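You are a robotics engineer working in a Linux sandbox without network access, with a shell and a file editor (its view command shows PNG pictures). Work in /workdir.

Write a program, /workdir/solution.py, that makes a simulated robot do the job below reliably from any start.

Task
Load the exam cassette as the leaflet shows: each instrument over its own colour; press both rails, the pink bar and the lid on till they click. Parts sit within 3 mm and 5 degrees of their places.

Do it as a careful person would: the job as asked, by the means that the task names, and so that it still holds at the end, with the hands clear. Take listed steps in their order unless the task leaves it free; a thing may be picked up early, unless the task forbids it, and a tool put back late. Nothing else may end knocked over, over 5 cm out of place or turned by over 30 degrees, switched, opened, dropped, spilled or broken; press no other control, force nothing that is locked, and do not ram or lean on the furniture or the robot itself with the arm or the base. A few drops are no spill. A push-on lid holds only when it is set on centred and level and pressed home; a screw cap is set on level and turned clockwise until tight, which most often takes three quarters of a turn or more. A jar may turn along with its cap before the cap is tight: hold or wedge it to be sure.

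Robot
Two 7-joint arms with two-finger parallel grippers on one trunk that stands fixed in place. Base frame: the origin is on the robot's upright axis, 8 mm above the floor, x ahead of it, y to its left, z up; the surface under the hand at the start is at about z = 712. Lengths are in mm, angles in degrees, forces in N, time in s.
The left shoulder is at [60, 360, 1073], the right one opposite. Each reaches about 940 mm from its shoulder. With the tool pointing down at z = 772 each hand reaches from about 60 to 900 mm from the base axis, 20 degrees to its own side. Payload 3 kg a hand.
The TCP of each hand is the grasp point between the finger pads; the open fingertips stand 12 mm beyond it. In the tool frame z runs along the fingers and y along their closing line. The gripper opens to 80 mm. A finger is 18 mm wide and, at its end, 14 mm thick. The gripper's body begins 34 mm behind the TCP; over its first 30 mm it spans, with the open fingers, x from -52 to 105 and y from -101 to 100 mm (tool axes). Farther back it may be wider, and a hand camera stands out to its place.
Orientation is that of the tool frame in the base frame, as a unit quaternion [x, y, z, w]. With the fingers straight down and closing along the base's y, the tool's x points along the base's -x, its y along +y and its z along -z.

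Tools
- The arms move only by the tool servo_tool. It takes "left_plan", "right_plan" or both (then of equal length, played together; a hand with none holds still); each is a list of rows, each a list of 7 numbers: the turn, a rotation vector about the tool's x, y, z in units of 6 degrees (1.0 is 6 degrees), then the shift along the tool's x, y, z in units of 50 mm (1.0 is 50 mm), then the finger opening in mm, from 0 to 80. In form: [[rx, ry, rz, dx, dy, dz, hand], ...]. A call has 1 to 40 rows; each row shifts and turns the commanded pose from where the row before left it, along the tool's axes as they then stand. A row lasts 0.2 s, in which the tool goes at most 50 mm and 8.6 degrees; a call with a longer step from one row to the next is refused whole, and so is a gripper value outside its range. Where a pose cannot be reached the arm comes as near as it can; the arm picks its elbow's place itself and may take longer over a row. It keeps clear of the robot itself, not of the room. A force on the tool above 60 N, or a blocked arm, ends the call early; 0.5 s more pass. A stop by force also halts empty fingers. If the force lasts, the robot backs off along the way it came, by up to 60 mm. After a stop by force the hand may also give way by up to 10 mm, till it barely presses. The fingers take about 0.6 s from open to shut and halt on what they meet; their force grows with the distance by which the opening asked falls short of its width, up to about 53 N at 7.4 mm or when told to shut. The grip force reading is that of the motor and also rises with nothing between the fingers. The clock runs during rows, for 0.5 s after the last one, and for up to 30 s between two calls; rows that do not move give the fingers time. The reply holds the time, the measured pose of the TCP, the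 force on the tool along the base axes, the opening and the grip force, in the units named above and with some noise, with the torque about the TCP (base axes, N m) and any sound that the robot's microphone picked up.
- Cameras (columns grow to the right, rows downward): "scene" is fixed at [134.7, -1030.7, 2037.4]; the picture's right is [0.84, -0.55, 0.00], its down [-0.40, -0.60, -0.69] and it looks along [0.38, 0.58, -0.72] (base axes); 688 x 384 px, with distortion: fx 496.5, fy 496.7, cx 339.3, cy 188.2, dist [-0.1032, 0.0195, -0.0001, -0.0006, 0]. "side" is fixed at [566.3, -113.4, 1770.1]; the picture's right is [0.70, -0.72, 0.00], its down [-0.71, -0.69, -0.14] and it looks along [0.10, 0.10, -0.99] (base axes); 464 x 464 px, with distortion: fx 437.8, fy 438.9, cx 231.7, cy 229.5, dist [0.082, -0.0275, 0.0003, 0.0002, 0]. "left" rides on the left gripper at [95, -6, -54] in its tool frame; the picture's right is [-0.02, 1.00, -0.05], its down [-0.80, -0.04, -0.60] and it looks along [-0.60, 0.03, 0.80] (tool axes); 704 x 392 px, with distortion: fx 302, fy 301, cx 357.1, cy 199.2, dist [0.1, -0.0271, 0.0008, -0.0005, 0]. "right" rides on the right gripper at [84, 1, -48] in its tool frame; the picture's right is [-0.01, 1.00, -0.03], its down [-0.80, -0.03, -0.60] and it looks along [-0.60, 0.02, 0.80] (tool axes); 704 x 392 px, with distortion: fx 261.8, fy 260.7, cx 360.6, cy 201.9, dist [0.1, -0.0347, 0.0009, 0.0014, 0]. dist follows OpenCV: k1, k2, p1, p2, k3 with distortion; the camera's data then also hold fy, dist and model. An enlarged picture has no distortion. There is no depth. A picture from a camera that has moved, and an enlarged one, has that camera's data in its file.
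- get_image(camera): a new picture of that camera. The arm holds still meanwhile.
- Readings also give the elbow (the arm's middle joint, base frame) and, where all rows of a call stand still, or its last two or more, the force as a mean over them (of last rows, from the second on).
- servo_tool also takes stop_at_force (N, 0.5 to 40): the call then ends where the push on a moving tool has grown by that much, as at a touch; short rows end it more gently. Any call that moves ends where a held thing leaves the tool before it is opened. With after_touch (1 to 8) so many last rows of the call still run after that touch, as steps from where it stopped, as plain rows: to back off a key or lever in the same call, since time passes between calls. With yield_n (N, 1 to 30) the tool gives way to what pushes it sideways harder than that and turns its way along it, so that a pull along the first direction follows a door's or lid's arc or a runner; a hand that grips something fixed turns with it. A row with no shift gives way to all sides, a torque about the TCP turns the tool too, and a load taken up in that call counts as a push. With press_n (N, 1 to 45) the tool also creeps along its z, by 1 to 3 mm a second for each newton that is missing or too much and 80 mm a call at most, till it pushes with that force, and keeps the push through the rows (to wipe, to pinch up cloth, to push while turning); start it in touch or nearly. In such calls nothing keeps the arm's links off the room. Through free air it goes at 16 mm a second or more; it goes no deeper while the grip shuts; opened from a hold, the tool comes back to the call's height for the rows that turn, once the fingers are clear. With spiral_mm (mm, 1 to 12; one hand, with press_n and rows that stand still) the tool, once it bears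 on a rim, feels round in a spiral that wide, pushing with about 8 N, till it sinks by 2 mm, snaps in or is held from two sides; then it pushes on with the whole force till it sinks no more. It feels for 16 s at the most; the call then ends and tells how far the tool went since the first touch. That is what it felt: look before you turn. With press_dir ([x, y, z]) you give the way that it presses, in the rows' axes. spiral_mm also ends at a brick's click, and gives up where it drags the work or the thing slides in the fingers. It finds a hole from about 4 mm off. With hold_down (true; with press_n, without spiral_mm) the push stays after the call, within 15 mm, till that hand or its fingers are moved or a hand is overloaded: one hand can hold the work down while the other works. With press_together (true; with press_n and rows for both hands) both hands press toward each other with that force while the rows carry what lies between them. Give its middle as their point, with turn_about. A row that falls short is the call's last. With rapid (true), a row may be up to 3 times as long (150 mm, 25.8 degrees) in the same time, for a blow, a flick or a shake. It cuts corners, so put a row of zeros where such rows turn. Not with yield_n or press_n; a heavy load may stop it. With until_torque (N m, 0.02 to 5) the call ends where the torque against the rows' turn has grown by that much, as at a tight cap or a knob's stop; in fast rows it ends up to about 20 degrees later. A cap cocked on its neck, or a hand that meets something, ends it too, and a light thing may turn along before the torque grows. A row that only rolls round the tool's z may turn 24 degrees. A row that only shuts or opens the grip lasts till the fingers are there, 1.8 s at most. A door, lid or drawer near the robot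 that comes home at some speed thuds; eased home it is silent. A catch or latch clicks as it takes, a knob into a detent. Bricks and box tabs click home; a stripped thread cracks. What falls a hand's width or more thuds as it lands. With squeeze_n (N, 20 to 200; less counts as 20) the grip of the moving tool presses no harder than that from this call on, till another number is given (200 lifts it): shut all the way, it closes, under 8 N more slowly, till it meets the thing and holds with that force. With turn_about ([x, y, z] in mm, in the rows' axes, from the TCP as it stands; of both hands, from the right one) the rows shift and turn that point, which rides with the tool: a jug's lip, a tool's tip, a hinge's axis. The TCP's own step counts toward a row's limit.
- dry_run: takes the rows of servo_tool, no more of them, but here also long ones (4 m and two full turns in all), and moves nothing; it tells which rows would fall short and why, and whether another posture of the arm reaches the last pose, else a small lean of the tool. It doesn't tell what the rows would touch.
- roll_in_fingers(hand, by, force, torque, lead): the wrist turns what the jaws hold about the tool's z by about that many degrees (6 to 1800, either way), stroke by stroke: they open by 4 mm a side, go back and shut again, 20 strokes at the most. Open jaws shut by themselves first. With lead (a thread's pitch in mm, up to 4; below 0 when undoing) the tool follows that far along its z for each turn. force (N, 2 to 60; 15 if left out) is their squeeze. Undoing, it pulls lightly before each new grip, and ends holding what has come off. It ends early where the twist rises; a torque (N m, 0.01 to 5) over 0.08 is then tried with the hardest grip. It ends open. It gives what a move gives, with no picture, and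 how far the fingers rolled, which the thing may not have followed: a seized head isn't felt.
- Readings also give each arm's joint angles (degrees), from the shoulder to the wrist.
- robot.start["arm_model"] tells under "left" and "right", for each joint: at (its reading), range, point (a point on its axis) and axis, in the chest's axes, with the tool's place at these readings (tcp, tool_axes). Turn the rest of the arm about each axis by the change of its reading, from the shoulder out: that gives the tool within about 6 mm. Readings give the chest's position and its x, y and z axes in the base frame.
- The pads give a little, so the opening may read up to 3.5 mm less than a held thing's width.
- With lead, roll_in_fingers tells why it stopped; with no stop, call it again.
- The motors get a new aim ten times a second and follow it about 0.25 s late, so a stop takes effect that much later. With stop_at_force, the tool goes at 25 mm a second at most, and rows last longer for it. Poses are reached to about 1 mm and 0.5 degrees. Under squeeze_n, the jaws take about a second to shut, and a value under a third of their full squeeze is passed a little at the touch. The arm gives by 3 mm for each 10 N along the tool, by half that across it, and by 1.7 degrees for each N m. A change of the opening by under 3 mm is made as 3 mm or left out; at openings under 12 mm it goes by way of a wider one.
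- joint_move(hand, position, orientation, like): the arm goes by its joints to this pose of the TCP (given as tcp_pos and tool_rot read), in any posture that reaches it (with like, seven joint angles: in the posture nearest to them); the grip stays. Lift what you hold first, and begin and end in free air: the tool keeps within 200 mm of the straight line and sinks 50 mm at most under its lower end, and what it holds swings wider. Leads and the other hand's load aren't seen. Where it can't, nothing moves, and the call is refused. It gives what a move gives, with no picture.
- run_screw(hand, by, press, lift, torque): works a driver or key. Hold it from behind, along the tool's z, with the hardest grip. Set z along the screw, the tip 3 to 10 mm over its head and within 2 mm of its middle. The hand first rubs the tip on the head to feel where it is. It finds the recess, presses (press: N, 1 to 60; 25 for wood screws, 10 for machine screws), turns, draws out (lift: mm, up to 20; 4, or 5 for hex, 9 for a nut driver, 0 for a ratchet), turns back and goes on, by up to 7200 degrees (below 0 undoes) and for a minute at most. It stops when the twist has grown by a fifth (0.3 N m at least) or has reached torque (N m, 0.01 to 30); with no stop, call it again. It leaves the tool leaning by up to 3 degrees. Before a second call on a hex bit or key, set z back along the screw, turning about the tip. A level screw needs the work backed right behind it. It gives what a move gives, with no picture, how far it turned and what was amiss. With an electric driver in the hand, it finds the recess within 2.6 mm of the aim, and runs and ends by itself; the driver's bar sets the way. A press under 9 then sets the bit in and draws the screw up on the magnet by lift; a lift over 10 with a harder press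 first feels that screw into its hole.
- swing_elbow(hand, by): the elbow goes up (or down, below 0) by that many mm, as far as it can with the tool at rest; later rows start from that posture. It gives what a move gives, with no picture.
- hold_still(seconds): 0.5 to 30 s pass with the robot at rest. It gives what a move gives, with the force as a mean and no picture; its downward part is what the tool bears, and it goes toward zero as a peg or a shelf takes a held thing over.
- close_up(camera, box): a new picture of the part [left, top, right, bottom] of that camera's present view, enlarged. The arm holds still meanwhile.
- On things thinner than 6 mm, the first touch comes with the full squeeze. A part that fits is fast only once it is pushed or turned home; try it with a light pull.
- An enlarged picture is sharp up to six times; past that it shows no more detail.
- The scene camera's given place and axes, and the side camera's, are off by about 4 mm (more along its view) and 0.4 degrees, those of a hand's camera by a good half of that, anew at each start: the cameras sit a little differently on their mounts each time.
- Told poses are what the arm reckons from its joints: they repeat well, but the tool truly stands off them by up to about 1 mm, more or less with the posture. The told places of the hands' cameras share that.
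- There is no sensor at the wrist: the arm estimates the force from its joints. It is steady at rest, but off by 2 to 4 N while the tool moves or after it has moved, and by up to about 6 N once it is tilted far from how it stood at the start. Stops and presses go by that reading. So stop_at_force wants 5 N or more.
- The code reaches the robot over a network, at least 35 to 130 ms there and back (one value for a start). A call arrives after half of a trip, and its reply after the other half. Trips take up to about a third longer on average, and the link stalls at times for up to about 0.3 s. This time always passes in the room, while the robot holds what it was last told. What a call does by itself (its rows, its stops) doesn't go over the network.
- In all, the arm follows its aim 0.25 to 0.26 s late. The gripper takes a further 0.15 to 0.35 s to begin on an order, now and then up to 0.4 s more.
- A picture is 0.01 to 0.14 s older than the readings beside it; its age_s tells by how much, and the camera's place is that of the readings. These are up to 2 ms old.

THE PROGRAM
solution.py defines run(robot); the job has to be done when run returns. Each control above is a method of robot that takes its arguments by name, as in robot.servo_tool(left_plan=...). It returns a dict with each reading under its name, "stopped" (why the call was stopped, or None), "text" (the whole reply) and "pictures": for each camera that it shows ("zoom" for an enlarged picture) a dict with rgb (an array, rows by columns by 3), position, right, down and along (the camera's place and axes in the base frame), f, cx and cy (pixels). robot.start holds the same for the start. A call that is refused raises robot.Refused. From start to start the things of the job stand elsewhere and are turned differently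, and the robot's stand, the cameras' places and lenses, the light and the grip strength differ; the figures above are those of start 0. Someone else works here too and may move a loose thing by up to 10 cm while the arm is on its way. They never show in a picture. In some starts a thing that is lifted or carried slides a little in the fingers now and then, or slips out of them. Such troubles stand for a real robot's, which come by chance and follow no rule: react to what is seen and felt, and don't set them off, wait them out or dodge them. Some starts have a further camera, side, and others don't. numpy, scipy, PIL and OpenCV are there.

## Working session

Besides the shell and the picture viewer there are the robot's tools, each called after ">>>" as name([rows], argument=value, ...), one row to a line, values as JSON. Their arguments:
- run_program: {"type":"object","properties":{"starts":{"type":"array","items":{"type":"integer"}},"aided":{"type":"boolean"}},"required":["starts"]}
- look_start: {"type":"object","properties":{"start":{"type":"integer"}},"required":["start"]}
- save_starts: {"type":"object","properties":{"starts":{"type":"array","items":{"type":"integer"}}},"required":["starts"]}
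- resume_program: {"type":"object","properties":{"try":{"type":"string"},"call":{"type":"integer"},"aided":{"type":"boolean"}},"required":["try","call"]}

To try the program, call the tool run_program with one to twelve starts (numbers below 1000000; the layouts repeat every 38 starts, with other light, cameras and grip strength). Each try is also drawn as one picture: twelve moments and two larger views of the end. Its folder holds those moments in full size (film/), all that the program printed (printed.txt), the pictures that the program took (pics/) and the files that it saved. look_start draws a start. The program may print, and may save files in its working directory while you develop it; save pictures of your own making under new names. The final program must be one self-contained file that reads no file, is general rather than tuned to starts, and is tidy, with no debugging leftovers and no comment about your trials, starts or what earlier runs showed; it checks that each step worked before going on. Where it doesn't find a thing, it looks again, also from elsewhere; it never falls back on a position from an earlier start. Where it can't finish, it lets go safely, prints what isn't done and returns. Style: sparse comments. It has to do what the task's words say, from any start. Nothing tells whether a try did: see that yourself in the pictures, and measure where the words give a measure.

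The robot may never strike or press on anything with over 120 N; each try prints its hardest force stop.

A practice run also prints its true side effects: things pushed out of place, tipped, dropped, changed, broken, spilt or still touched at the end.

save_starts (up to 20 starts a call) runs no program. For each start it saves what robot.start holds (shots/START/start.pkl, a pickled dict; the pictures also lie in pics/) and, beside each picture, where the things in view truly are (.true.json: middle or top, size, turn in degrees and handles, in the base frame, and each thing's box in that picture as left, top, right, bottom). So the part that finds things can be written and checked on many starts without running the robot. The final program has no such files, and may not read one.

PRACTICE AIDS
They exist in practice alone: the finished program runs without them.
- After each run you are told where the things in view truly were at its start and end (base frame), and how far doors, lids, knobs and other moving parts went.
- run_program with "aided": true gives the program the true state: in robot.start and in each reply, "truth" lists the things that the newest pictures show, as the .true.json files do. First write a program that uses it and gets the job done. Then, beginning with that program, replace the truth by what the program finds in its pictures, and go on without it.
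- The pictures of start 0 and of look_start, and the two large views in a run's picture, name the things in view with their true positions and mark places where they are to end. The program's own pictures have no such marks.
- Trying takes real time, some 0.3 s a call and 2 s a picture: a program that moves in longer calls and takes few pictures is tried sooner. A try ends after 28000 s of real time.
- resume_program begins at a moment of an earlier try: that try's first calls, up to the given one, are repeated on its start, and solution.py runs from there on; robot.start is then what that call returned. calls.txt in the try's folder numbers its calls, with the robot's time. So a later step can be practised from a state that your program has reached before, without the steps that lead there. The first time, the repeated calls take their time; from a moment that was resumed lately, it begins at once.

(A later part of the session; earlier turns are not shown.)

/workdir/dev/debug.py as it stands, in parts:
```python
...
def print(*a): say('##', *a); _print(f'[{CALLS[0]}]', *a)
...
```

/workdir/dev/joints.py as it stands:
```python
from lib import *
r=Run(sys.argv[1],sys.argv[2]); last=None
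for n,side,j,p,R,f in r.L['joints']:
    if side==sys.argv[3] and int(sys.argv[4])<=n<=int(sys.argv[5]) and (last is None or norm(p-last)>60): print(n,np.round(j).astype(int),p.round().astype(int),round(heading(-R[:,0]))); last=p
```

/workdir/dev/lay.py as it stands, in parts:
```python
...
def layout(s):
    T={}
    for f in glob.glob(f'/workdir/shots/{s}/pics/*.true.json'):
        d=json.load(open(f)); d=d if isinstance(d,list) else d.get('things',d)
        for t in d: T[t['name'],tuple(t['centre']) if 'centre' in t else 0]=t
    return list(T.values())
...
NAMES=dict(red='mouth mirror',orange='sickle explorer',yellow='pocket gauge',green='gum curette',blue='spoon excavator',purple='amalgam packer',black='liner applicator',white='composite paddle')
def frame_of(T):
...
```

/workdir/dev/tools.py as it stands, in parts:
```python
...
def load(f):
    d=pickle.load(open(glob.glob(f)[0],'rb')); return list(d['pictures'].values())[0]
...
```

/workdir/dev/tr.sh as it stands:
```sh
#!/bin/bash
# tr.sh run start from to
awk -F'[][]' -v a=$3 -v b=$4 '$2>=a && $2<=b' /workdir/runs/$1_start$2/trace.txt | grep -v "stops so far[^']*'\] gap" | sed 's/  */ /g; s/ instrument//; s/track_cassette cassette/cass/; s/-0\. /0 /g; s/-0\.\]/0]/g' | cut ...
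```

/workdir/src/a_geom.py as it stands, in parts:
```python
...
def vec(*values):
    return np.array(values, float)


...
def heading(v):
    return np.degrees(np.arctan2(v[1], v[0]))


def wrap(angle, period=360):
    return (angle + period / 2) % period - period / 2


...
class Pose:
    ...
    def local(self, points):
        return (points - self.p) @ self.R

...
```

```bash
cd /workdir; cat src/e_parts.py src/f_find.py
```

```text
# ---------------------------------------------------------------- the kit (mm at scale 1)

COLOURS = {"red": (0.90, 0.24, 0.26), "orange": (1.20, 0.70, 0.28), "yellow": (1.25, 1.10, 0.28),
           "green": (0.35, 0.85, 0.50), "blue": (0.32, 0.58, 1.10), "purple": (0.70, 0.48, 1.00),
           "black": (0.20, 0.20, 0.21), "white": (1.25, 1.25, 1.27)}
PALETTE = np.array(list(COLOURS.values()))
SLOTS = (np.arange(8) - 3.5) * 24
RAIL_Y, FLOOR, RIM = 42.5, 4.0, 38.0


class Marks:
    """Edges on a surface; steps gives, for each kind, the change of colour toward the inside."""

    def __init__(self, rows, scale=1.0, steps=None):
        self.rows, self.steps = np.vstack(rows), steps
        self.rows[:, :3] *= scale

    def edges(self, eye, up):
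        return self.rows

    def contrast(self, view, pose):
        if self.steps is None:
            return lambda inner, outer, kind, fine: norm(inner - outer)
        return lambda inner, outer, kind, fine: ((inner - outer) * unit(self.steps)[kind][:, None]).sum(-1)


class Slots(Marks):
    def edges(self, eye, up):
        return self.rows[((eye - self.rows[:, :3]) * self.rows[:, 6:9]).sum(1) > -8]


def finger_pads(gap):
    rows = []
    for s in (-1, 1):
        y = s * (gap / 2 + vec(1.5, 7, 8, 8.7, 9.8))
        rows += [line((8.7, y[4], -4), (8.7, y[4], 6), Y * s, 14), line((-6, y[3], -5.6), (6, y[3], -5.6), Y * s, 10),
                 line((8.7, y[0], 9.5), (8.7, y[2], 9.5), Z, 8), line((-8.7, y[0], -5.6), (-8.7, y[1], -5.6), -Z, 8)]
    return Marks(rows, steps=-np.ones((1, 3)))


class Part:
    """A part, known by the coloured body that the fingers take: they close along its y, and its z is up."""
    OUTLINE, LIT_OUTLINE, CREASE = range(3)
    shades, tolerance = (0.35, 1.35), 0.17
    rolls = (0,)
    turns = (Pose(), HALF_TURN)
    squeeze, play, distance, drop = 200, 14, 240, 0
    clicks, clicked, pressed = True, False, False
    pose = origin = seat = None

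    def __init__(self, scale, seats):
        self.scale = scale
        self.half = vec(*self.size) * scale
        self.stand = self.half[2]
        self.seats = [level(vec(*place) * scale, yaw) for *place, yaw in seats]
        self.members = [(self, Pose())]
        self.hull = cloud(-self.half, self.half)

    def off_colour(self, rgb, colour=None, shades=None):
        colour = self.colour if colour is None else colour
        shade = np.clip(rgb @ colour / (colour @ colour), *(shades or self.shades))
        return norm(rgb - shade[..., None] * colour)

    def likeness(self, rgb):
        return np.exp(-(self.off_colour(rgb) / (self.tolerance * norm(rgb) + 0.03)) ** 2)

    def spine(self, pose):
        return pose(np.outer(np.linspace(-0.9, 0.9, 41), self.half * (self.half == self.half.max())))

    def contrast(self, view, pose):
        body = view.colour_at(self.spine(pose))
        body = body[self.likeness(body) > 0.2]
        colour = unit(np.median(body, 0)) * np.percentile(norm(body), 75) if len(body) > 5 else self.colour

        def contrast(inner, outer, kind, fine):
            outlines = [self.off_colour(outer, colour, shades) - self.off_colour(inner, colour, shades) * (1 if fine else 1.6)
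                        for shades in (self.shades, (0.85, 1.5))]
            return np.choose(kind[:, None], [*outlines, (inner - outer)[..., 1]])
        return contrast

    def settled(self, pose):
        """The plainest of the poses in which the part looks the same."""
        return pose * HALF_TURN if self.pose is not None and pose.x @ self.pose.x < 0 else pose

    def grasps(self, pose, holds=None):
        """Ways to take the part from above, as (cost, tool pose, width), the plainest first."""
        face = max((pose.z, -pose.z, pose.y, -pose.y), key=lambda normal: normal[2])
        width, height = self.half[1:] if abs(face @ pose.z) > 0.5 else self.half[:0:-1]
        roll = swing(face, axes(pose.x, Z)[:, 2])
        options = []
        for share, way, tilt, (rank, hold) in itertools.product((0, 0.35, 0.7, 1) if norm(roll) > 4 else (1,), (1, -1),
                                                                range(-42, 43, 7), enumerate(holds or self.holds)):
            over = Pose(pose.p, axes(pose.x * way, turn(roll * share) @ face))
            grip = Pose((hold * self.scale, 0, TIP - min(self.depth, height - 2)), FACING_DOWN @ turn(Y * tilt))
            options.append((max(tilt / 10, -tilt / 6) + 0.6 * rank + share * norm(roll) / 8, over * grip, 2 * width))
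        return sorted(options, key=first)


class Prism(Part):
    """A body made of convex outlines in x and z, drawn out along y."""
    rounding, samples_across = 0, 3

    def __init__(self, scale, seats):
        super().__init__(scale, seats)
        outline, pieces = self.profile()
        w = self.half[1] - self.rounding
        self.blocks = []
        for piece in pieces:
            corners, normals = self.sides(piece)
            faces = np.column_stack([normals, (corners * normals).sum(1)])
            self.blocks.append(np.vstack([faces, [*Y, w], [*-Y, w]]) - vec(0, 0, 0, 0.1))
        rows = []
        corners, normals = self.sides(outline)
        for a, b, n, before in zip(corners, np.roll(corners, -1, 0), normals, np.roll(normals, 1, 0)):
            runs = [(a + Y * w * s, b + Y * w * s, Y * s) for s in (-1, 1)]
            if np.cross(n, before) @ Y > 0:
                runs.append((a - Y * w, a + Y * w, before))
            for start, end, other in runs:
                count = self.samples_across if other is before else int(norm(end - start) / 5) + 1
                samples = line(start, end, unit(n + other), count)
                rows.append(np.hstack([samples, np.tile([*n, *other], (len(samples), 1))]))
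        self.rows = np.vstack(rows)

    def profile(self):
        outline = vec((-1, -1), (1, -1), (1, 1), (-1, 1)) * (self.half[::2] - self.rounding)
        return outline, [outline]

    @staticmethod
    def sides(outline):
        corners = np.insert(np.array(outline, float), 1, 0, axis=1)
        return corners, unit(np.cross(Y, np.roll(corners, -1, 0) - corners))

    def edges(self, eye, up):
        """The outline, and the creases where a face lit from above meets a shaded one."""
        points, tangent, outward = self.rows[:, :3], self.rows[:, 3:6], self.rows[:, 6:9]
        faces = self.rows[:, 10:].reshape(-1, 2, 3)
        light = faces @ up
        facing = np.where(light < -0.25, -1, np.einsum("nfc,nc->nf", faces, unit(eye - points)))
        aside = unit(np.cross(points - eye, tangent))
        aside *= np.sign((aside * outward).sum(1))[:, None]
        lit = light[np.arange(len(light)), facing.argmax(1)] > 0.5
        rim = facing.prod(1) < 0
        free = rim & ~hidden(self.blocks, eye, points + 0.6 * aside, 9)
        step = light[:, 0] - light[:, 1]
        keep = np.where(rim, free | lit, (facing.min(1) > 0.15) & (abs(step) > 0.35))
        keep &= ~hidden(self.blocks, eye, points)
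        places = points + self.rounding * np.where(rim[:, None], aside, outward)
        darker = np.where(rim[:, None], aside, (faces[:, 1] - faces[:, 0]) * np.sign(step)[:, None])
        kind = np.where(free, np.where(lit, self.LIT_OUTLINE, self.OUTLINE), self.CREASE)
        return np.column_stack([places, tangent, darker, kind])[keep]


class Rail(Prism):
    name, colour, size = "rail", vec(0.14, 0.72, 0.72), (103, 6, 9.5)
    rolls = (0, 90, -90, 115, -115, 180)
    depth, holds = 5, (0, 24, -24, 48, -48)

    def __init__(self, scale):
        super().__init__(scale, [(0, y, FLOOR + 9.5, 0) for y in (RAIL_Y, -RAIL_Y)])

    def profile(self):
        notch = vec((7, 9.5), (4, 5.5), (4, 0.5), (-4, 0.5), (-4, 5.5), (-7, 9.5))
        top = np.vstack([[(103, 0.5), (103, 5.5), (103, 9.5)], *[notch + (x, 0) for x in SLOTS[::-1]],
                         [(-103, 9.5), (-103, 5.5), (-103, 0.5)]]) * self.scale
        foot = vec((-103, -9.5), (103, -9.5)) * self.scale
        return [*foot, *top[2:-2]], [[*foot, top[0], top[-1]], *top.reshape(-1, 6, 2)]


class Bar(Prism):
    name, colour, size = "pink bar", vec(1.1, 0.62, 0.82), (103, 7, 5.5)
    rounding, samples_across, tolerance, rolls = 1.2, 20, 0.13, (0, 90, 25, -25)
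    depth, holds = 2.5, (32, 45, 0)

    def __init__(self, scale):
        super().__init__(scale, [(0, 0, 29.5, 0)])

    def settled(self, pose):
        return super().settled(pose.turned(pose.x * 180) if pose.z[2] < 0 else pose)


class Lid(Prism):
    name, colour, size = "lid", vec(0.42, 0.70, 0.62), (7, 28, 9)
    rounding, samples_across, tolerance, play = 2.5, 10, 0.11, 20
    depth, holds = 6.5, (0,)

    def __init__(self, scale):
        super().__init__(scale, [(0, 0, RIM + 12, 90)])
        slots = [frame((x, y, -9), 26.7, 2.8, (5, 2)) for x in (-49.8, 49.8) for y in np.arange(-88, 89, 16)]
        self.members.append((Slots(slots, scale), Pose()))
        self.stand = 19 * scale
        self.hull = np.vstack([self.hull, cloud(vec(-96.5, -110.5, -19) * scale, vec(96.5, 110.5, -9) * scale, 10)])


class Instrument(Part):
    size = (33.8, 5.8, 5.8)
    squeeze, play, distance, clicks = 30, 7, 160, False
    depth, holds = 3, (0, 16, -16)

    def __init__(self, scale, colour, slot):
        super().__init__(scale, [(slot, 0, FLOOR + 13.4, 90)])
        self.name, self.colour = colour + " instrument", vec(*COLOURS[colour])
        self.shades = {"white": (0.72, 1.4), "black": (0.2, 1.8)}.get(colour, (0.45, 1.3))
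        self.drop = 24 if abs(slot) == SLOTS[-1] else 8
        shaft = vec(78, 3, 3) * scale
        self.blocks = [box(-self.half, self.half), box(-shaft, shaft)]
        self.hull = np.vstack([self.hull, cloud(-shaft, shaft)])

    def edges(self, eye, up):
        length, radius, _ = self.half
        toward = unit(eye * vec(0, 1, 1))
        aside = np.cross(X, toward)
        rows = []
        for s in (-1, 1):
            rim = radius * unit(s * aside + toward * radius / norm(eye[1:]))
            rows.append(line(rim - X * length * 0.8, rim + X * length * 0.8, s * aside, 30))
            end = X * s * length + toward * radius * 0.62
            shoulder = X * s * length * 0.83 + toward * radius
            end = max(end, shoulder, key=lambda point: s * unit(point - eye)[0])
            rows.append(line(end - aside * 1.5, end + aside * 1.5, X * s, 10))
        return np.vstack(rows)

    def settled(self, pose):
        return super().settled(Pose(pose.p, axes(pose.x, Z)))

    def slide(self, views, pose):
        """How far along its axis from pose the views show the handle's ends, and how clearly they do."""
        cue = unit(self.colour - (self.colour.mean() if np.ptp(self.colour) > 0.1 else 0.6))
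        shifts, steps, weights = np.arange(-18, 18.1, 0.25), [], []
        for view in views:
            eye = pose.local(view.pose.p)
            rows = self.edges(eye, Z)
            rows = rows[abs(rows[:, 6]) > 0.5]
            inner, outer = (pose((rows[:, :3] + rows[:, 6:9] * s)[:, None] + shifts[:, None] * X) for s in (-1, 1))
            steps.append((view.colour_at(inner) - view.colour_at(outer)) @ cue * (view.shows(inner) & view.shows(outer)))
            weights.append((1 - unit(rows[:, :3] - eye)[:, 0] ** 2) ** 2)
        step = np.average(np.vstack(steps), 0, np.concatenate(weights))
        clearness = np.convolve(step, np.ones(7) / 7, "same") * (1 - (shifts / 28) ** 2)
        shift = shifts[clearness.argmax()]
        return shift * (1 if abs(shift) > 3.5 else min(1, 2.5 * np.max(weights))), clearness.max()

    def bedded(self, views, seat):
        """The instrument's pose, if the views show bare metal in both its notches and its handle between them."""
        necks = np.array([view.colour_at(seat(grid((-46, -43, -40, 40, 43, 46), [0], [2]) * self.scale)) for view in views])
        metal = (necks[..., 0] > 0.65 * necks[..., 1]).reshape(-1, 3).sum(1).min() >= 2
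        coloured = min(np.median(self.likeness(view.colour_at(self.spine(seat)))) for view in views) > 0.1
        shift, clearness = self.slide(views, seat)
        return seat + seat.x * shift if metal and coloured and clearness > 0.05 and abs(shift) < 3.2 else None


class Cassette:
    """The open cassette with what has been put into it. Its origin is under the middle of its floor."""

    def __init__(self, pose, scale, order):
        self.pose, self.scale, self.order = pose, scale, order
        self.contents = []
        a, b, h = vec(107, 93, RIM) * scale
        sides = [((-a, -b, 0), (a, 3 - b, h)), ((-a, b - 3, 0), (a, b, h)), ((-a, -b, 0), (3 - a, b, h)),
                 ((a - 3, -b, 0), (a, b, h)), ((-a, -10, 0), (12 - a, 10, h - 6)), ((a - 12, -10, 0), (a, 10, h - 6))]
        self.blocks = [box(*side) for side in sides]
        self.hull = np.vstack([cloud((*low[:2], high[2]), high) for low, high in sides])

    def rim(self):
        return self.pose(self.hull)

    def filling(self):
        return self.pose(np.vstack([Z * FLOOR] + [part.seat(part.hull) for part in self.contents]))

    def is_free(self, place):
        return all(norm(flat(part.seat.p - place)) > 5 for part in self.contents)

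    @property
    def members(self):
        rows = [frame((x, 0, FLOOR), 8.05, 27.05, (2, 7), i) for i, x in enumerate(SLOTS) if self.is_free(X * x * self.scale)]
        for y in (-RAIL_Y, RAIL_Y):
            if self.is_free(Y * y * self.scale):
                rows += [frame((0, y, FLOOR), 93, 6.4, (14, 1), 8), frame((0, y, FLOOR), 90.8, 4.2, (14, 1), 8, -1)]
        steps = np.vstack([PALETTE[self.order] - vec(0.70, 0.73, 0.77), vec(-0.6, -0.1, -0.1)])
        printed = [(Marks(rows, self.scale, steps), Pose())] if rows else []
        return printed + [(part, part.seat) for part in self.contents if part.clicks]

    def covers(self, pose):
        return [(self.blocks, pose)] + [(part.blocks, pose * part.seat) for part in self.contents]


# ---------------------------------------------------------------- searching pictures

CELL = 2


def ground_map(view, centre, reach):
    """The view as seen from straight above, on the level of centre."""
    steps = np.arange(-reach, reach + 1, CELL)
    points = centre + steps[None, :, None] * X + steps[:, None, None] * Y
    seen = in_sight(view, points.reshape(-1, 3)).reshape(len(steps), -1, 1)
    return points, np.where(seen, view.colour_at(points), 1)


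def crossing(views, points):
    """The point nearest to the sight lines from the views through the points, and its distance from them."""
    across = [np.eye(3) - np.outer(ray, ray) for ray in unit(np.array(points) - [view.pose.p for view in views])]
    point = np.linalg.lstsq(sum(across), sum(a @ p for a, p in zip(across, points)), rcond=None)[0]
    return point, max(norm(a @ (point - p)) for a, p in zip(across, points))


def spot_strip(view, centre, reach):
    """The empty cassette, if the view shows its row of eight colours."""
    points, rgb = ground_map(view, centre + Z * FLOOR, reach)
    labels = (unit(rgb) @ unit(PALETTE[:7]).T).argmax(-1)
    blobs = []
    for label in range(6):
        _, _, stats, middles = cv2.connectedComponentsWithStats((labels == label).astype(np.uint8))
        areas = stats[:, cv2.CC_STAT_AREA] * CELL ** 2
        blobs += [points[0, 0] + vec(*middle, 0) * CELL for middle in middles[(areas > 400) & (areas < 1400)]]
    samples = SLOTS[:, None, None] * X + grid((-4, 4), (-20, 0, 20), [FLOOR])
    best, least = None, 0.33
    for a, b in itertools.permutations(blobs, 2):
        apart = int(round(norm(b - a) / 23.2))
        scale = norm(b - a) / max(apart, 1) / 24
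        if apart < 2 or b[1] > a[1] or not 0.85 < scale < 1.1:
            continue
        for slot in SLOTS[:8 - apart]:
            pose = level(a - unit(b - a) * slot * scale - Z * FLOOR, heading(b - a))
            colours = view.colour_at(pose(samples * scale))
            costs = norm(colours[:, :, None] * PALETTE.mean() / colours.mean() - PALETTE).mean(1)
            slots, order = linear_sum_assignment(costs)
            if costs[slots, order].mean() < least:
                best, least = Cassette(pose, scale, order), costs[slots, order].mean()
    return best


def spot(view, part, centre, reach, count=3):
    """Level poses, with scores, at which the view shows a streak of the part's colour and size."""
    points, rgb = ground_map(view, centre, reach)
    like = part.likeness(rgb).astype(np.float32)
    _, width, length = np.sort(part.half)
    end, flank = int(length / CELL), int(round((2.2 * width - 2.5) / CELL))
    middle = ((len(like) - 1) / 2,) * 2
    scores, yaws = np.zeros_like(like), np.zeros_like(like)
    for yaw in np.arange(0, 180, 280 / length):
        matrix = cv2.getRotationMatrix2D(middle, yaw, 1)
        turned = cv2.warpAffine(like, matrix, like.shape)
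        body, cap = cv2.blur(turned, (2 * end + 1, 3)), cv2.blur(turned, (7, 5))
        beside = (np.roll(body, flank, 0) + np.roll(body, -flank, 0)) / 2
        beyond = np.maximum(np.roll(cap, end + 5, 1), np.roll(cap, -end - 5, 1))
        score = cv2.warpAffine(body - beside - 0.4 * beyond, matrix, like.shape, flags=cv2.WARP_INVERSE_MAP)
        yaws[score > scores] = yaw
        scores = np.maximum(scores, score)
    found = []
    while len(found) < count and scores.max() > 0.12:
        peak = np.unravel_index(scores.argmax(), scores.shape)
        found.append((scores[peak], level(points[peak], yaws[peak] + 90 * (part.half[1] == length))))
        scores[(abs(level(points[peak], yaws[peak]).local(points)) < (1.3 * length, 16, 1)).all(-1)] = 0
    return found


def guesses(part, views, centre, reach):
    """Rough poses of the part from the streaks that two views have in common."""
    pairs = itertools.product(*[spot(view, part, centre, reach) for view in views])
    for (_, a), (_, b) in sorted(pairs, key=lambda pair: sum(norm(pose.p - centre) / 100 - score for score, pose in pair)):
        b = b * HALF_TURN if a.x @ b.x < 0 else b
        middle, gap = crossing(views, [a.p, b.p])
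        if gap < 12 and abs(middle[2] - centre[2]) < 45 and a.x @ b.x > 0.85:
            back, front = (crossing(views, [a(X * x), b(X * x)])[0] for x in (-part.half[0], part.half[0]))
            for roll, along in itertools.product(part.rolls, (a.x + b.x, front - back)):
                yield Pose(middle, axes(along, Z) @ turn(X * roll))
```

```bash
cd /workdir; export OMP_NUM_THREADS=1; dev/tr.sh 025 66 20 110 220; python3 dev/joints.py 025 66 right 55 90; python3 dev/rep.py 025 | cut -c1-200
```

```text
[24] calibrate left (array([800.6, 88.6, 719.4]), np.float64(-79.28), np.float64(0.9993), array([0, 1, 2, 3, 4, 5, 6, 7])) [-0.6 -3.2 6. -0.1 -0.4 0.1]
[38] survey 
[42] fit cass [42] 0.98 x1 [-0.3 -0.5 0. ] [0. 0. 0.]
[46] fit inspect rail [44, 46] 0.95 x6 [ 2.3 0.9 -3.9] [-88.6 -0.9 1.1]
[46] turn_up rail
[46] pick rail [ 20.8 -178.3 5.5] yaw 173 tilt 89 cost 0.6 left lean 0 yaw -86 at [-71.7 0. 8.2]
[48] fit pick rail [48] 1.00 x1 [ 0.1 0 -0.4] [0 0.1 0 ]
[50] feel left pick -0.2 [ 0.9 -0.2 -0.2]
[51] fingers left 0 18.4 [ 0. 0 0.1] [0. 0. 0.]
[53] fit check_hold rail [53] 0.88 x1 [-0.5 0.1 -0.1] [-0.7 0.2 0.1]
[58] fit check_hold rail [57, 58] 0.75 x1 [0. 0.6 0.7] [-0.7 0.2 -0.3]
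[60] feel right turn_up -0.6 [-0.9 0. 0. ]
[61] fingers right 0 11.6 [ 0.1 0.1 -0.1] [ 0. -0.1 0 ]
[62] fingers left 45 45.2 [0 -0.2 0.1] [ 0.1 0 0 ]
[67] text right ['stops so far: 1, the hardest at 73 N', 'stopped in row 28 (right hand): the force on the tool passed its limit at 73 N (the readings are from after the stop); the commanded pose is now the measured one'
[67] ## Trying again: the right arm fell short.
[68] text right ['stops so far: 2, the hardest at 73 N', 'stopped in row 13 (right hand): the force on the tool passed its limit at 60 N (the readings are from after the stop); the commanded pose is now the measured one'
[69] feel right free_hands 91.0 STOP [ 0.1 0.5 91. ]
[69] let_go rail [ 20.5 -176.4 90.5] yaw 173 tilt 89
[70] fingers right 21.6 21.8 [ 0.3 0. -0.1] [ 0.1 0. -0.1]
[74] ## Trying again: the right arm fell short.
[77] ## Trying again: the right arm fell short.
[80] ## Trying again: the right arm fell short.
[83] ## Trying again: the right arm fell short.
[86] ## Trying again: the right arm fell short.
[89] ## Trying again: the right arm fell short.
[92] ## Trying again: the right arm fell short.
[95] ## Trying again: the right arm fell short.
[98] ## Trying again: the right arm fell short.
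[100] ## Stopped: a step kept failing. Not done: rail, rail, red, orange instrument, yellow instrument, green instrument, blue instrument, purple instrument, black instrument, white instrument, pink bar, lid.
[104] SCORE (685.2, 0, 'applicator') (646.2, 0, 'curette') yaw 4 unseen 0 home [269.5 30.5]
pictures 28 shots 24
55 [   0   47   19   80   39   51 -192] [772 -83 917] 180
56 [   1   44   23   94   44   39 -197] [712 -41 874] 180
67 [   5   52   34  120 -160   86   60] [624 -13 810] 95
72 [  10   40   30  123 -152   80   64] [627 -14 872] 94
74 [  59   17  -74  133 -138  -33  118] [ 480 -374  933] 17
== 025_start46
   [50] text right ['stopped in row 17 (right hand): the held thing left the tool; the commanded pose is now the measured one'] gap 0.0
   [50] ## Trying again: the pink bar slipped out.
   [71] feel right pick 5.2 STOP [0.3 0.3 5.2]
   [199] fit inspect black instrument [197, 199] 0.56 x1 [-3. -0.9 3.1] [-6.6 -0.3 -1.5]
   [244] fit inspect black instrument [242, 244] 0.66 x1 [-2.1 -0.6 0.9] [-10.2 -1.7 -1.1]
   [384] fit check_hold pink bar [384] 0.81 x3 [-0.1 -0.2 -0.7] [ 0.1 -2.3 -0.2]
   [453] SCORE (1.2, 0, 'paddle') (1.1, 0, 'excavator') yaw 0 unseen 0 home [1.7 1.1]
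== 025_start51
   [74] feel right pick 5.5 STOP [ 0.6 -0.2 5.4]
   [92] text left ['left hand out of reach, approached as far as the arm can: row 23 (row 23: joint 2 at its end (1 is at the shoulder); short by 13.0 mm and 4.0 degrees)'] gap 10.2
   [92] ## Trying again: the left arm fell short.
   [94] text left ['left hand out of reach, approached as far as the arm can: row 3 (row 3: joint 2 at its end (1 is at the shoulder); short by 14.0 mm and 5.0 degrees)'] gap 10.2
   [95] text left ['left hand out of reach, approached as far as the arm can: row 3 (row 3: joint 2 at its end (1 is at the shoulder); short by 6.0 mm and 0.0 degrees)'] gap 10.2
   [106] fit inspect rail [104, 106] 0.24 x1 [ 4.7 8.3 -2.5] [ 3. -3. -2.7]
   [152] fit inspect rail [150, 152] 0.16 x1 [ 8.2 16.2 -0.2] [ 3.3 -2.9 -6.3]
   [193] text left ['left hand out of reach, approached as far as the arm can: row 31 (row 31: joint 2 at its end (1 is at the shoulder); short by 5.0 mm and 0.0 degrees)'] gap 10.2
   [193] ## Trying again: the left arm fell short.
   [195] text left ['left hand out of reach, approached as far as the arm can: row 16 (row 16: joint 2 at its end (1 is at the shoulder); short by 5.0 mm and 0.0 degrees)'] gap 10.2
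   [196] text left ['left hand out of reach, approached as far as the arm can: row 2 (row 2: joint 2 at its end (1 is at the shoulder); short by 5.0 mm and 0.0 degrees)'] gap 10.2
   [737] SCORE (1.3, 0, 'paddle') (1.3, 0, 'applicator') yaw 1 unseen 0 home [ -2.8 -91.8]
== 025_start53
   [79] feel right pick 1.4 STOP [-0.4 0.3 1.4]
   [252] fit inspect black instrument [250, 252] 0.56 x1 [-1.1 -0.2 2.5] [-5.7 -0.5 1.2]
   [318] fit inspect black instrument [316, 318] 0.62 x3 [-1.1 0.4 2.2] [ 7.2 -0.9 1.3]
   [383] text left ['stopped in row 4 (left hand): the held thing left the tool; the commanded pose is now the measured one'] gap 0.0
   [383] ## Trying again: the pink bar slipped out.
   [398] fit check_hold pink bar [398] 0.81 x5 [ 6.6 -0.2 -6.5] [ 0. -7.9 0.1]
   [486] SCORE (1.2, 0, 'packer') (1.0, 0, 'gauge') yaw 0 unseen 0 home [-0.5 -3.5]
== 025_start54
   [74] fit inspect rail [72, 74] 0.22 x1 [-0.9 -1.2 -3.6] [5.7 1.5 2.7]
   [335] fit pick white instrument [335] 0.91 x1 [ 3.2 -0. 0. ] [ 0. 0. -0.1]
   [378] fit check_hold pink bar [378] 0.74 x30 [-0.4 -0. 1.5] [0. 2.3 0.1]
   [382] fit check_hold pink bar [382] 0.77 x5 [10.2 0.1 -4.5] [-0. -5.4 -0.3]
   [401] fit check_hold pink bar [401] 0.71 x30 [ 2.1 -0.1 0.6] [ 0. 0.4 -0.2]
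   [405] fit check_hold pink bar [405] 0.75 x1 [-2. -0.1 0.6] [0. 1.5 0. ]
   [476] SCORE (1.4, 0, 'packer') (1.3, 1, 'excavator') yaw 1 unseen 0 home [-0.3 -1.5]
== 025_start57
   [74] fit inspect rail [72, 74] 0.28 x1 [-2.5 -3.2 -0.6] [-18.7 -1.1 -0.8]
   [98] fit inspect rail [96, 98] 0.62 x30 [-1.6 -0.4 -7.8] [-118.1 0.4 -0.4]
   [102] feel right pick 3.4 STOP [-0.1 -0.4 3.4]
   [106] fit check_hold rail [106] 0.89 x1 [-0.4 0.6 0.2] [ 5.5 -0.3 -0.1]
   [227] fit inspect black instrument [225, 227] 0.58 x1 [-0.1 0.5 1.7] [-10.9 -1.2 -1.7]
   [376] fit check_hold pink bar [376] 0.86 x8 [6.2 0. 6.3] [ 0. 6.1 -0.4]
   [383] fit check_hold pink bar [383] 0.99 x3 [-5.7 -0. -0.9] [0. 4.1 0.1]
   [442] SCORE (2.5, 0, 'curette') (1.2, 0, 'packer') yaw 1 unseen 0 home [ 0. -0.8]
== 025_start61
   [59] fit track_cassette cassette [59] 0.56 x1 [-0.8 0.6 0. ] [ 0. 0. -0.7]
   [66] fit track_cassette cassette [66] 0.86 x1 [3. 0.3 0. ] [-0. 0. -0.4]
   [82] fit check_hold rail [81, 82] 0.74 x30 [ 1.4 -3.1 0. ] [ 1.9 0.1 -0.4]
   [92] fit check_hold rail [92] 0.89 x16 [-0.7 0.1 -5.2] [-0.1 -4. 0.1]
   [212] fit inspect black instrument [210, 212] 0.54 x1 [-4.1 -1.8 1.8] [ 2.6 -0.4 2.9]
   [247] fit track_cassette cassette [247] 0.59 x1 [-0.3 -0.2 -0. ] [-0. 0. 0.1]
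   [273] fit inspect black instrument [271, 273] 0.59 x1 [-3.6 -0.8 0.8] [-6.1 -1.5 2.4]
   [348] fit inspect black instrument [346, 348] 0.65 x5 [-3.3 -1.3 0.2] [ 3.3 -17.5 -176.6]
   [350] fit pick black instrument [350] 0.57 x1 [ 0.5 -0.2 -0. ] [ 0. 0. -0.9]
   [364] fit track_cassette cassette [362, 364] 0.59 x1 [-0.5 -0.7 -0. ] [-0. 0. 0.1]
   [376] fit track_cassette cassette [376] 0.50 x1 [ 0.5 0. -0. ] [-0. -0. -0.]
   [499] SCORE (2.5, 1, 'mirror') (1.3, 0, 'gauge') yaw 1 unseen 0 home [ 0. -2.3]
== 025_start66
   [67] text right ['stops so far: 1, the hardest at 73 N', 'stopped in row 28 (right hand): the force on the tool passed its limit at 73 N (the readings are from after the stop); the commanded
   [67] ## Trying again: the right arm fell short.
   [68] text right ['stops so far: 2, the hardest at 73 N', 'stopped in row 13 (right hand): the force on the tool passed its limit at 60 N (the readings are from after the stop); the commanded
   [69] feel right free_hands 91.0 STOP [ 0.1 0.5 91. ]
   [74] text right ['right hand out of reach, approached as far as the arm can: row 19 (row 19: joint 6, 7 at its end (1 is at the shoulder); short by 12.0 mm and 4.0 degrees)', 'heard: thud', 
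   [74] ## Trying again: the right arm fell short.
   [77] text right ['right hand out of reach, approached as far as the arm can: row 3 (row 3: joint 6, 7 at its end (1 is at the shoulder); short by 18.0 mm and 5.0 degrees)', 'stops so far: 2,
   [77] ## Trying again: the right arm fell short.
   [80] text right ['right hand out of reach, approached as far as the arm can: row 3 (row 3: joint 6, 7 at its end (1 is at the shoulder); short by 18.0 mm and 5.0 degrees)', 'stops so far: 2,
   [80] ## Trying again: the right arm fell short.
   [83] text right ['right hand out of reach, approached as far as the arm can: row 3 (row 3: joint 6, 7 at its end (1 is at the shoulder); short by 17.0 mm and 5.0 degrees)', 'stops so far: 2,
   [104] SCORE (685.2, 0, 'applicator') (646.2, 0, 'curette') yaw 4 unseen 0 home [269.5 30.5]
== 025_start70
   [78] feel right pick 0.9 STOP [-0.1 -0.3 0.9]
   [206] fit inspect black instrument [204, 206] 0.56 x1 [ 0.2 -0.7 2.1] [ 4.7 -0.6 2.2]
   [443] SCORE (1.7, 0, 'paddle') (1.2, 1, 'applicator') yaw 1 unseen 0 home [-1.3 0.3]
```

```bash
cd /workdir; export OMP_NUM_THREADS=1; python3 - <<'E'
import pickle,glob
f=sorted(glob.glob('shots/*/start.pkl'))[0]
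s=pickle.load(open(f,'rb'))
for side in ('left','right'):
    print(side, s['arm_model'][side])
E
```

```text
left {'at': [-0.3, -7.51, 0.28, 135.65, 0.05, 51.81, -0.04], 'range': [[-164.0, 164.0], [-99.0, 99.0], [-164.0, 164.0], [6.0, 174.0], [-164.0, 164.0], [-33.0, 179.0], [-209.0, 119.0]], 'point': [[60.0, 360.0, 0.0], [60.0, 360.0, 0.0], [18.7, 359.8, 313.3], [100.5, 359.8, 324.1], [453.4, 360.1, 151.8], [453.4, 360.1, 151.8], [541.5, 360.2, 44.8]], 'axis': [[0.0, 0.0, -1.0], [-0.0052, 1.0, 0.0], [0.1307, 0.0007, -0.9914], [-0.0004, 1.0, 0.0006], [-0.7865, -0.0007, 0.6177], [-0.0009, 1.0, 0.0], [-0.0008, 0.0, 1.0]], 'slides': [False, False, False, False, False, False, False], 'tcp': [541.6, 360.2, -55.2], 'tool_axes': [[-1.0, -0.0003, -0.0008], [-0.0003, 1.0, 0.0], [0.0008, 0.0, -1.0]]}
right {'at': [16.02, 18.28, 5.07, 97.32, -1.7, 64.51, 21.57], 'range': [[-164.0, 164.0], [-99.0, 99.0], [-164.0, 164.0], [6.0, 174.0], [-164.0, 164.0], [-33.0, 179.0], [-209.0, 119.0]], 'point': [[60.0, -360.0, 0.0], [60.0, -360.0, 0.0], [155.3, -332.7, 300.1], [228.2, -304.1, 274.3], [584.4, -165.9, 183.3], [584.4, -165.9, 183.3], [666.2, -133.5, 76.2]], 'axis': [[0.0, 0.0, 1.0], [-0.2759, 0.9612, 0.0], [0.3014, 0.0865, 0.9496], [-0.3554, 0.9343, 0.0277], [0.8392, 0.332, -0.4308], [-0.3675, 0.93, 0.0009], [-0.0008, 0.0007, -1.0]], 'slides': [False, False, False, False, False, False, False], 'tcp': [666.1, -133.4, -23.8], 'tool_axes': [[-1.0, 0.0002, 0.0008], [0.0002, 1.0, 0.0007], [-0.0008, 0.0007, -1.0]]}
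```

```bash
cd /workdir; export OMP_NUM_THREADS=1; cat dev/plan.py; cat dev/lay.py; grep -A13 "survey" runs/025_start66/trace.txt | head -14; dev/tr.sh 025 51 36 200 170 | grep -v "fit pick\|fingers" | head -90
```

```text
# offline plan of every layout from the truth
from lay import *
def job(s):
    T=layout(s); home,k=frame_of(T); j=Job(R0(s))
    j.adopt(Cassette(home,k,np.arange(8))); j.work=home*Pose(-Y*j.PULL*k); j.cassette.pose=j.work
    ins=[Instrument(k,c,SLOTS[i]) for i,c in enumerate(COLOURS)]; ins[0].turns=(Pose(),)
    j.parts=[Rail(k),Rail(k),*ins,Bar(k),Lid(k)]
    free=list(range(8))
    for p,c in zip(ins,COLOURS):
        t=[t for t in T if NAMES[c] in t['name']]
        if t: x=home.local(vec(*t[0]['centre']))[0]; p.pose=p.origin=home*level((x,-15*k,13.4*k),90)
    for p in ins:
        if p.pose is None: p.pose=p.origin=home*level((-386*k,-15*k,13.4*k),90)
    j.parts[-1].pose=j.parts[-1].origin=home*level(vec(269,29,19)*k,90)
    j.parts[-2].pose=home*level(vec(-235,-125,5.5)*k,0)
    for r,seat in zip(j.parts[:2],j.parts[0].seats): r.seat=seat; r.pose=j.work*seat; j.cassette.contents.append(r)
    j.busy=j.arms[1]
    return j
if __name__=='__main__':
  for s in map(int,sys.argv[1:]) if sys.argv[1:] else range(38):
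    j=job(s); out=[]
    for p in j.parts[2:]:
        goals=[j.cassette.pose*x+Z*p.drop for x in j.free_seats(p)]
        c,arm,tool,w=j.plan(p,p.pose,j.toward(goals))
        tag=p.name[:3]
        if not arm:
            sp=j.spots(p); c,arm,tool,w=j.plan(p,p.pose,j.toward(sp)); tag=tag.upper()
            if arm:
                p.pose=sp[j.best_goal(arm,tool.inv()*p.pose,sp)[1]]; c,arm,tool,w=j.plan(p,p.pose,j.toward(goals))
        if arm: g=goals[j.best_goal(arm,tool.inv()*p.pose,goals)[1]]; pitch=np.degrees(np.arcsin(g.z@j.home.y))
        out.append(f'{tag[:2]} '+(f'{arm.side[0]}{norm(arm.twist(tool)[0]):.0f}{"v" if tool.x[2]<-.05 else " "}' if arm else '-------'))
        p.seat=p.seats[0]; j.cassette.contents.append(p)
    print(f'{s:2}',j.home.p[:2].round(),round(heading(j.home.y)),' '.join(out))
from lib import *
def layout(s):
    T={}
    for f in glob.glob(f'/workdir/shots/{s}/pics/*.true.json'):
        d=json.load(open(f)); d=d if isinstance(d,list) else d.get('things',d)
        for t in d: T[t['name'],tuple(t['centre']) if 'centre' in t else 0]=t
    return list(T.values())
class R0:
    def __init__(s,n): s.start=pickle.load(open(f'/workdir/shots/{n}/start.pkl','rb'))
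NAMES=dict(red='mouth mirror',orange='sickle explorer',yellow='pocket gauge',green='gum curette',blue='spoon excavator',purple='amalgam packer',black='liner applicator',white='composite paddle')
def frame_of(T):
    k=[t for t in T if 'cassette lid' in t['name']][0]['size'][0]/221.2
    for t in T:
        if 'set-up board' in t['name']: k=t['size'][0]/830
    c=[t for t in T if t['name']=='exam cassette']
    if not c:
        l=[t for t in T if 'cassette lid' in t['name']][0]
        return level([*l['centre'][:2],l['foot_top_z'][0]],l['yaw'])*Pose([-260*k,-29*k,0]),k
    c=c[0]
    return level([*c['centre'][:2],c['centre'][2]-19*k],c['yaw']),k
[38] survey 
      rail [ 269.7 -111.1    9.5] yaw 180 tilt 0 
      rail [  23.2 -177.7    9.5] yaw 172 tilt 0 
      red instrument [-222.4  -13.1   12. ] yaw 88 tilt 0 
      orange instrument [-322.   -12.5   12. ] yaw 88 tilt 0 
      yellow instrument [-155.3  -13.6   12. ] yaw 88 tilt 0 
      green instrument [-385.6  -14.7   12. ] yaw 88 tilt 0 
      blue instrument [-287.9  -14.9   12. ] yaw 88 tilt 0 
      purple instrument [-187.9  -13.5   12. ] yaw 88 tilt 0 
      black instrument [-177.6  -66.4   12. ] yaw 7 tilt 0 
      white instrument [-253.   -13.4   12. ] yaw 88 tilt 0 
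      pink bar [ 313.6 -179.3    5.5] yaw 178 tilt 0 
      lid [272.1  28.5  18.9] yaw -90 tilt 0
[42]   fit track_cassette cassette [42] 0.98 x1 [-0.3 -0.5  0. ] [0. 0. 0.]
[38] survey 
[40] fit cass [40] 0.94 x1 [0.1 0.8 0. ] [0 0. 0.1]
[44] fit inspect pink bar [42, 44] 0.99 x1 [-0.7 0.7 0.5] [-0.4 -0.2 0.8]
[44] set_aside pink bar
[44] pick pink bar [ 5.4 -147.2 5.6] yaw 184 tilt 0 cost 0.2 right lean 0 yaw 103 at [-29.7 0 9.7]
[48] feel right pick -0.3 [-0.6 0.7 -0.2]
[51] fit check_hold pink bar [51] 1.00 x1 [1. 0. 0.6] [0 -1.6 0. ]
[53] feel right put_down 6.4 STOP [-0.8 -0.2 6.4]
[53] let_go pink bar [-219.3 -153.5 5.9] yaw 180 tilt 1
[55] fetch_cassette False [0.1 0.8 0. ] yaw 0 tilt 0
[57] fit cass [57] 0.97 x1 [-0.1 0 0. ] [0. 0. 0.1]
[59] fit cass [59] 0.99 x1 [-0.3 0.7 0. ] [ 0. 0. -0.2]
[60] feel right fetch_cassette 0.1 [0.5 0.5 0.2]
[64] fetch_cassette False [ -0.8 -120.3 0. ] yaw 0 tilt 0
[66] fit cass [66] 1.00 x1 [ 0.3 -0.6 0. ] [ 0. 0. -0.3]
[66] fetch_cassette True [ -0.5 -120.9 0. ] yaw -0 tilt 0
[70] fit inspect rail [68, 70] 0.84 x6 [ -0.9 -0.5 -10.8] [-88.4 0.7 -0.7]
[70] fit inspect rail [68, 70] 0.87 x1 [ 0.9 -1.5 -0.1] [-0.2 -0.2 -0.7]
[70] seat_under rail False [302. -25.9 -14.5] [-88.4 0 0. ]
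[70] turn_up rail
[70] pick rail [ 301.1 -187.7 -2. ] yaw 180 tilt 88 cost 0.6 right lean 0 yaw 99 at [-66.9 0. 8.6]
[74] feel right pick 5.5 STOP [ 0.6 -0.2 5.4]
[78] fit check_hold rail [78] 0.84 x1 [-0.2 -0.3 0.1] [-1.2 0.3 -0.1]
[83] fit check_hold rail [82, 83] 0.90 x1 [-0.3 0.5 0.5] [ 0.8 -0.5 0.3]
[85] feel left turn_up -0.4 [ 0.6 -0.4 0.1]
[92] text left ['left hand out of reach, approached as far as the arm can: row 23 (row 23: joint 2 at its end (1 is at the shoulder); short by 13.0 mm and 4.0 degrees)'] 
[92] ## Trying again: the left arm fell short.
[94] text left ['left hand out of reach, approached as far as the arm can: row 3 (row 3: joint 2 at its end (1 is at the shoulder); short by 14.0 mm and 5.0 degrees)'] ga
[95] text left ['left hand out of reach, approached as far as the arm can: row 3 (row 3: joint 2 at its end (1 is at the shoulder); short by 6.0 mm and 0.0 degrees)'] gap
[95] feel left free_hands 136.9 [ -1.7 -1.4 136.9]
[95] let_go rail [ 258.6 -182. 128.5] yaw 174 tilt 77
[100] fit cass [100] 0.99 x1 [ 0.2 -1.2 0. ] [ 0. 0. -0.1]
[100] fetch_cassette True [ -0.4 -122.2 0. ] yaw -0 tilt 0
[106] fit inspect rail [104, 106] 0.24 x1 [ 4.7 8.3 -2.5] [ 3. -3. -2.7]
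[126] fit inspect rail [124, 126] 0.82 x1 [-0.3 -2.6 0.4] [-0.5 0. -0.7]
[126] seat_under rail False [251.1 16.3 -3.3] [-0.5 0. 0.3]
[126] pick rail [ 250.6 -146.8 9.2] yaw 180 tilt 1 cost 3.2 right lean 7 yaw -81 at [-45.1 0. 1.7]
[130] feel right pick 0.4 [-0.1 0.8 0.4]
[133] fit check_hold rail [133] 0.82 x1 [-0.2 -0.1 0.1] [ 0. 0.3 -0.3]
[133] fit cass [133] 0.99 x1 [-1. 0.7 0. ] [0 0. 0.1]
[136] settle 3 -0.05 -0.20 -0.04 -0.07
[137] feel right set_on 0.1 [0. 0.2 0.1]
[138] settle 1 0.04 -0.18 -0.02 -0.06
[139] feel right set_on 4.5 STOP [0.2 0.6 4.5]
[140] text right ['heard: snap'] gap 10.2
[140] press 12 -1.6 True [3.7, -2.1, 10.6]
[141] press 2 0.5 True [2.9, -1.4, 1.4]
[142] let_go rail [ -1.3 -82. 13.1] yaw -0 tilt 0
[148] fit cass [146, 148] 0.95 x1 [-0.2 0.1 0. ] [ 0. 0. -0.1]
[148] fit inspect rail [146, 148] 0.80 x30 [0 0.2 -0.7] [0.2 0. 0.2]
[148] seat_under rail True [0 0.2 -0.2] [0.3 0.2 0.1]
[152] fit inspect rail [150, 152] 0.16 x1 [ 8.2 16.2 -0.2] [ 3.3 -2.9 -6.3]
[172] fit inspect rail [170, 172] 0.91 x6 [ -0.5 -3.4 -10.4] [-90.9 0. -0.2]
[172] seat_under rail False [246. -54. -14.1] [-90.8 3.8 -3.9]
[172] turn_up rail
[172] pick rail [ 243.8 -216.5 -1.5] yaw 175 tilt 91 cost 0.5 right lean 0 yaw 93 at [-66.9 0. 8.6]
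[176] feel right pick 0.0 [0.3 0. 0. ]
[179] fit check_hold rail [179] 0.81 x1 [ 0.4 -0.2 0. ] [0.5 0.1 0.1]
[184] fit check_hold rail [183, 184] 0.88 x1 [0.3 0.7 0.3] [ 1.1 -0.6 0.1]
[186] feel left turn_up 0.2 [ 0.2 0 0.4]
[193] text left ['left hand out of reach, approached as far as the arm can: row 31 (row 31: joint 2 at its end (1 is at the shoulder); short by 5.0 mm and 0.0 degrees)'] 
[193] ## Trying again: the left arm fell short.
[195] text left ['left hand out of reach, approached as far as the arm can: row 16 (row 16: joint 2 at its end (1 is at the shoulder); short by 5.0 mm and 0.0 degrees)'] 
[196] text left ['left hand out of reach, approached as far as the arm can: row 2 (row 2: joint 2 at its end (1 is at the shoulder); short by 5.0 mm and 0.0 degrees)'] ga
[196] feel left free_hands 52.1 [-1.1 -0.4 52.1]
[196] let_go rail [ 241.4 -217.2 51.8] yaw 174 tilt 91
```

```bash
cd /workdir/dev; export OMP_NUM_THREADS=1; cat > geo.py <<'E'
from lay import *
for s in range(38):
    T=layout(s); home,k=frame_of(T)
    out=[]
    for t in T:
        n=t['name']
        if 'centre' not in t:
            if s<2: print(t)
            continue
        if any(w in n for w in NAMES.values()) or 'cassette' in n: continue
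        p=home.local(vec(*t['centre']))
        if s<1: print(n,(p/k).round(),(vec(*t['size'])/k).round(),round(wrap(t['yaw']-heading(home.x))))
        if 'rail' in n or 'bar' in n: out.append(f"{n[-4:]} {p[0]:4.0f} {p[1]:4.0f} {p[2]:2.0f} y{wrap(t['yaw']-heading(home.x),180):3.0f}")
    print(s,home.p[:2].round(),round(heading(home.y)),round(k,2),' | '.join(out))
E
python3 geo.py
```

```text
notched rail [ 269. -175.    7.] [207.  12.  19.] -174
notched rail [ 271. -109.   10.] [207.  12.  19.] 0
hold-down bar [  38. -162.    5.] [207.  14.  11.] -180
0 [831. -22.] 14 0.96 rail  259 -169  6 y  6 | rail  261 -105  9 y  0 |  bar   36 -156  5 y  0
1 [ 794. -172.] -1 0.94 rail  265 -195 -2 y -3 | rail  254 -108  9 y  0 |  bar   14 -195  2 y-15
2 [ 812. -134.] 4 0.94 rail  264 -163  9 y -2 | rail  272 -197 -2 y  3 |  bar  -91 -219 -2 y -4
3 [ 808. -156.] -2 0.95 rail  337 -167  6 y  2 | rail  249 -107  9 y  0 |  bar    0 -162  5 y  1
4 [767. -91.] -8 0.94 rail  240 -162  9 y  4 | rail  236 -202  1 y  1 |  bar  -15 -159  5 y  0
5 [816. -85.] 4 0.98 rail  321 -186  6 y-16 | rail  265 -112 10 y  0 |  bar  -13 -183  6 y-11
6 [824. -18.] 10 0.94 rail  249 -161  9 y  5 | rail  254 -104  9 y  0 |  bar   42 -155  5 y  3
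7 [802.  96.] 2 0.98 rail  265 -158  9 y  0 | rail  264 -111  9 y  0 |  bar   11 -144  5 y -6
8 [810. -50.] 7 0.95 rail  279 -198 -2 y -3 | rail  258 -105  9 y  0 |  bar  -15 -156  5 y -8
9 [782. -75.] -12 0.97 rail  262 -154  8 y -2 | rail  261 -108  8 y  0 |  bar  -11 -139  5 y -3
10 [818. -32.] 1 0.95 rail  295 -160  5 y  8 | rail  257 -105  9 y  0 |  bar   -3 -164  5 y  3
11 [773.  -1.] -2 0.94 rail  253 -149  9 y  0 | rail  253 -104  9 y  0 |  bar  -27 -223 -2 y  1
12 [ 794. -135.] 0 0.99 rail  261 -163  9 y -1 | rail  256 -111  9 y -0 |  bar -148 -168  5 y-14
13 [820. -47.] 9 0.93 rail  251 -149  9 y  0 | rail  300 -186  2 y  2 |  bar    5 -149  5 y  4
14 [827.   7.] 9 0.95 rail  243 -161  9 y  2 | rail  248 -108  9 y  0 |  bar  -76 -177  5 y-11
15 [801.  34.] 10 0.94 rail  271 -155  9 y -4 | rail  334 -188  3 y -6 |  bar  -19 -144  5 y  4
16 [819. -61.] 5 0.97 rail  311 -188  4 y-17 | rail  261 -107  9 y  0 |  bar -159 -146  5 y  6
17 [840. -61.] 5 0.93 rail  242 -163  9 y  2 | rail  244 -106  9 y  0 |  bar   25 -130  5 y  7
18 [ 820. -114.] 3 0.98 rail  254 -185  6 y-19 | rail  265 -111  9 y  0 |  bar  -18 -157  5 y -4
19 [801. -34.] 7 0.99 rail  282 -198  2 y -1 | rail  269 -109 10 y  0 |  bar  -69 -164  6 y -9
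20 [ 783. -276.] -4 0.92 rail  254 -164  9 y  0 | rail  249 -105  9 y  0 |  bar  -90 -212 -2 y  8
21 [814. -49.] 8 0.93 rail  251 -149  9 y  0 | rail  251 -105  9 y  0 |  bar   18 -166  5 y -2
22 [812. -82.] -4 0.97 rail  313 -174  5 y -9 | rail  261 -107  8 y  0 |  bar  -73 -181  5 y  9
23 [787. -73.] -12 0.95 rail  271 -167  9 y -3 | rail  259 -208 -2 y -9 |  bar  -87 -143  5 y -4
24 [794.   0.] 3 0.96 rail  339 -181  5 y 10 | rail  260 -107  8 y  0 |  bar  -72 -164  5 y  5
25 [808. -89.] -9 0.97 rail  294 -177  5 y  7 | rail  261 -108  9 y  0 |  bar -112 -202 -3 y  0
26 [784.  76.] 11 0.92 rail  249 -150 10 y  0 | rail  248 -105 10 y  0 |  bar   44 -142  6 y 15
27 [803. -60.] 8 1.0 rail  269 -159 10 y  0 | rail  325 -179  6 y -1 |  bar -184 -183  6 y -8
28 [801.  88.] 11 1.0 rail   21 -178  6 y -7 | rail  269 -112  9 y  0 |  bar  312 -180  5 y -4
29 [ 760. -276.] -6 0.99 rail  247 -172  9 y  4 | rail  257 -111  9 y  0 |  bar  -89 -172  5 y-14
30 [ 762. -135.] -5 0.93 rail  247 -176  6 y  1 | rail  250 -105  9 y  0 |  bar  -22 -150  5 y  4
31 [812. -30.] 8 0.98 rail  352 -167  7 y  6 | rail  266 -108 10 y  0 |  bar -116 -183  6 y 10
32 [784.  39.] 11 0.96 rail  261 -160  9 y -5 | rail  295 -195  3 y -9 |  bar   12 -173  5 y  6
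33 [796. -77.] 10 0.99 rail  254 -187  6 y  1 | rail  266 -112 10 y  0 |  bar   66 -168  6 y  1
34 [843. -94.] 9 0.96 rail  259 -153  8 y  0 | rail  259 -107  8 y  0 |  bar  -58 -172  5 y -3
35 [806.  -8.] -6 1.0 rail  233 -183  6 y 17 | rail  269 -113 10 y  0 |  bar -147 -173  6 y  4
36 [782. -66.] -5 0.95 rail  235 -163  9 y -1 | rail  256 -107  9 y  0 |  bar  128 -214 -3 y  4
37 [ 785. -185.] -3 0.94 rail  266 -158 10 y -4 | rail  253 -107 10 y -0 |  bar  -36 -219 -2 y -1
```

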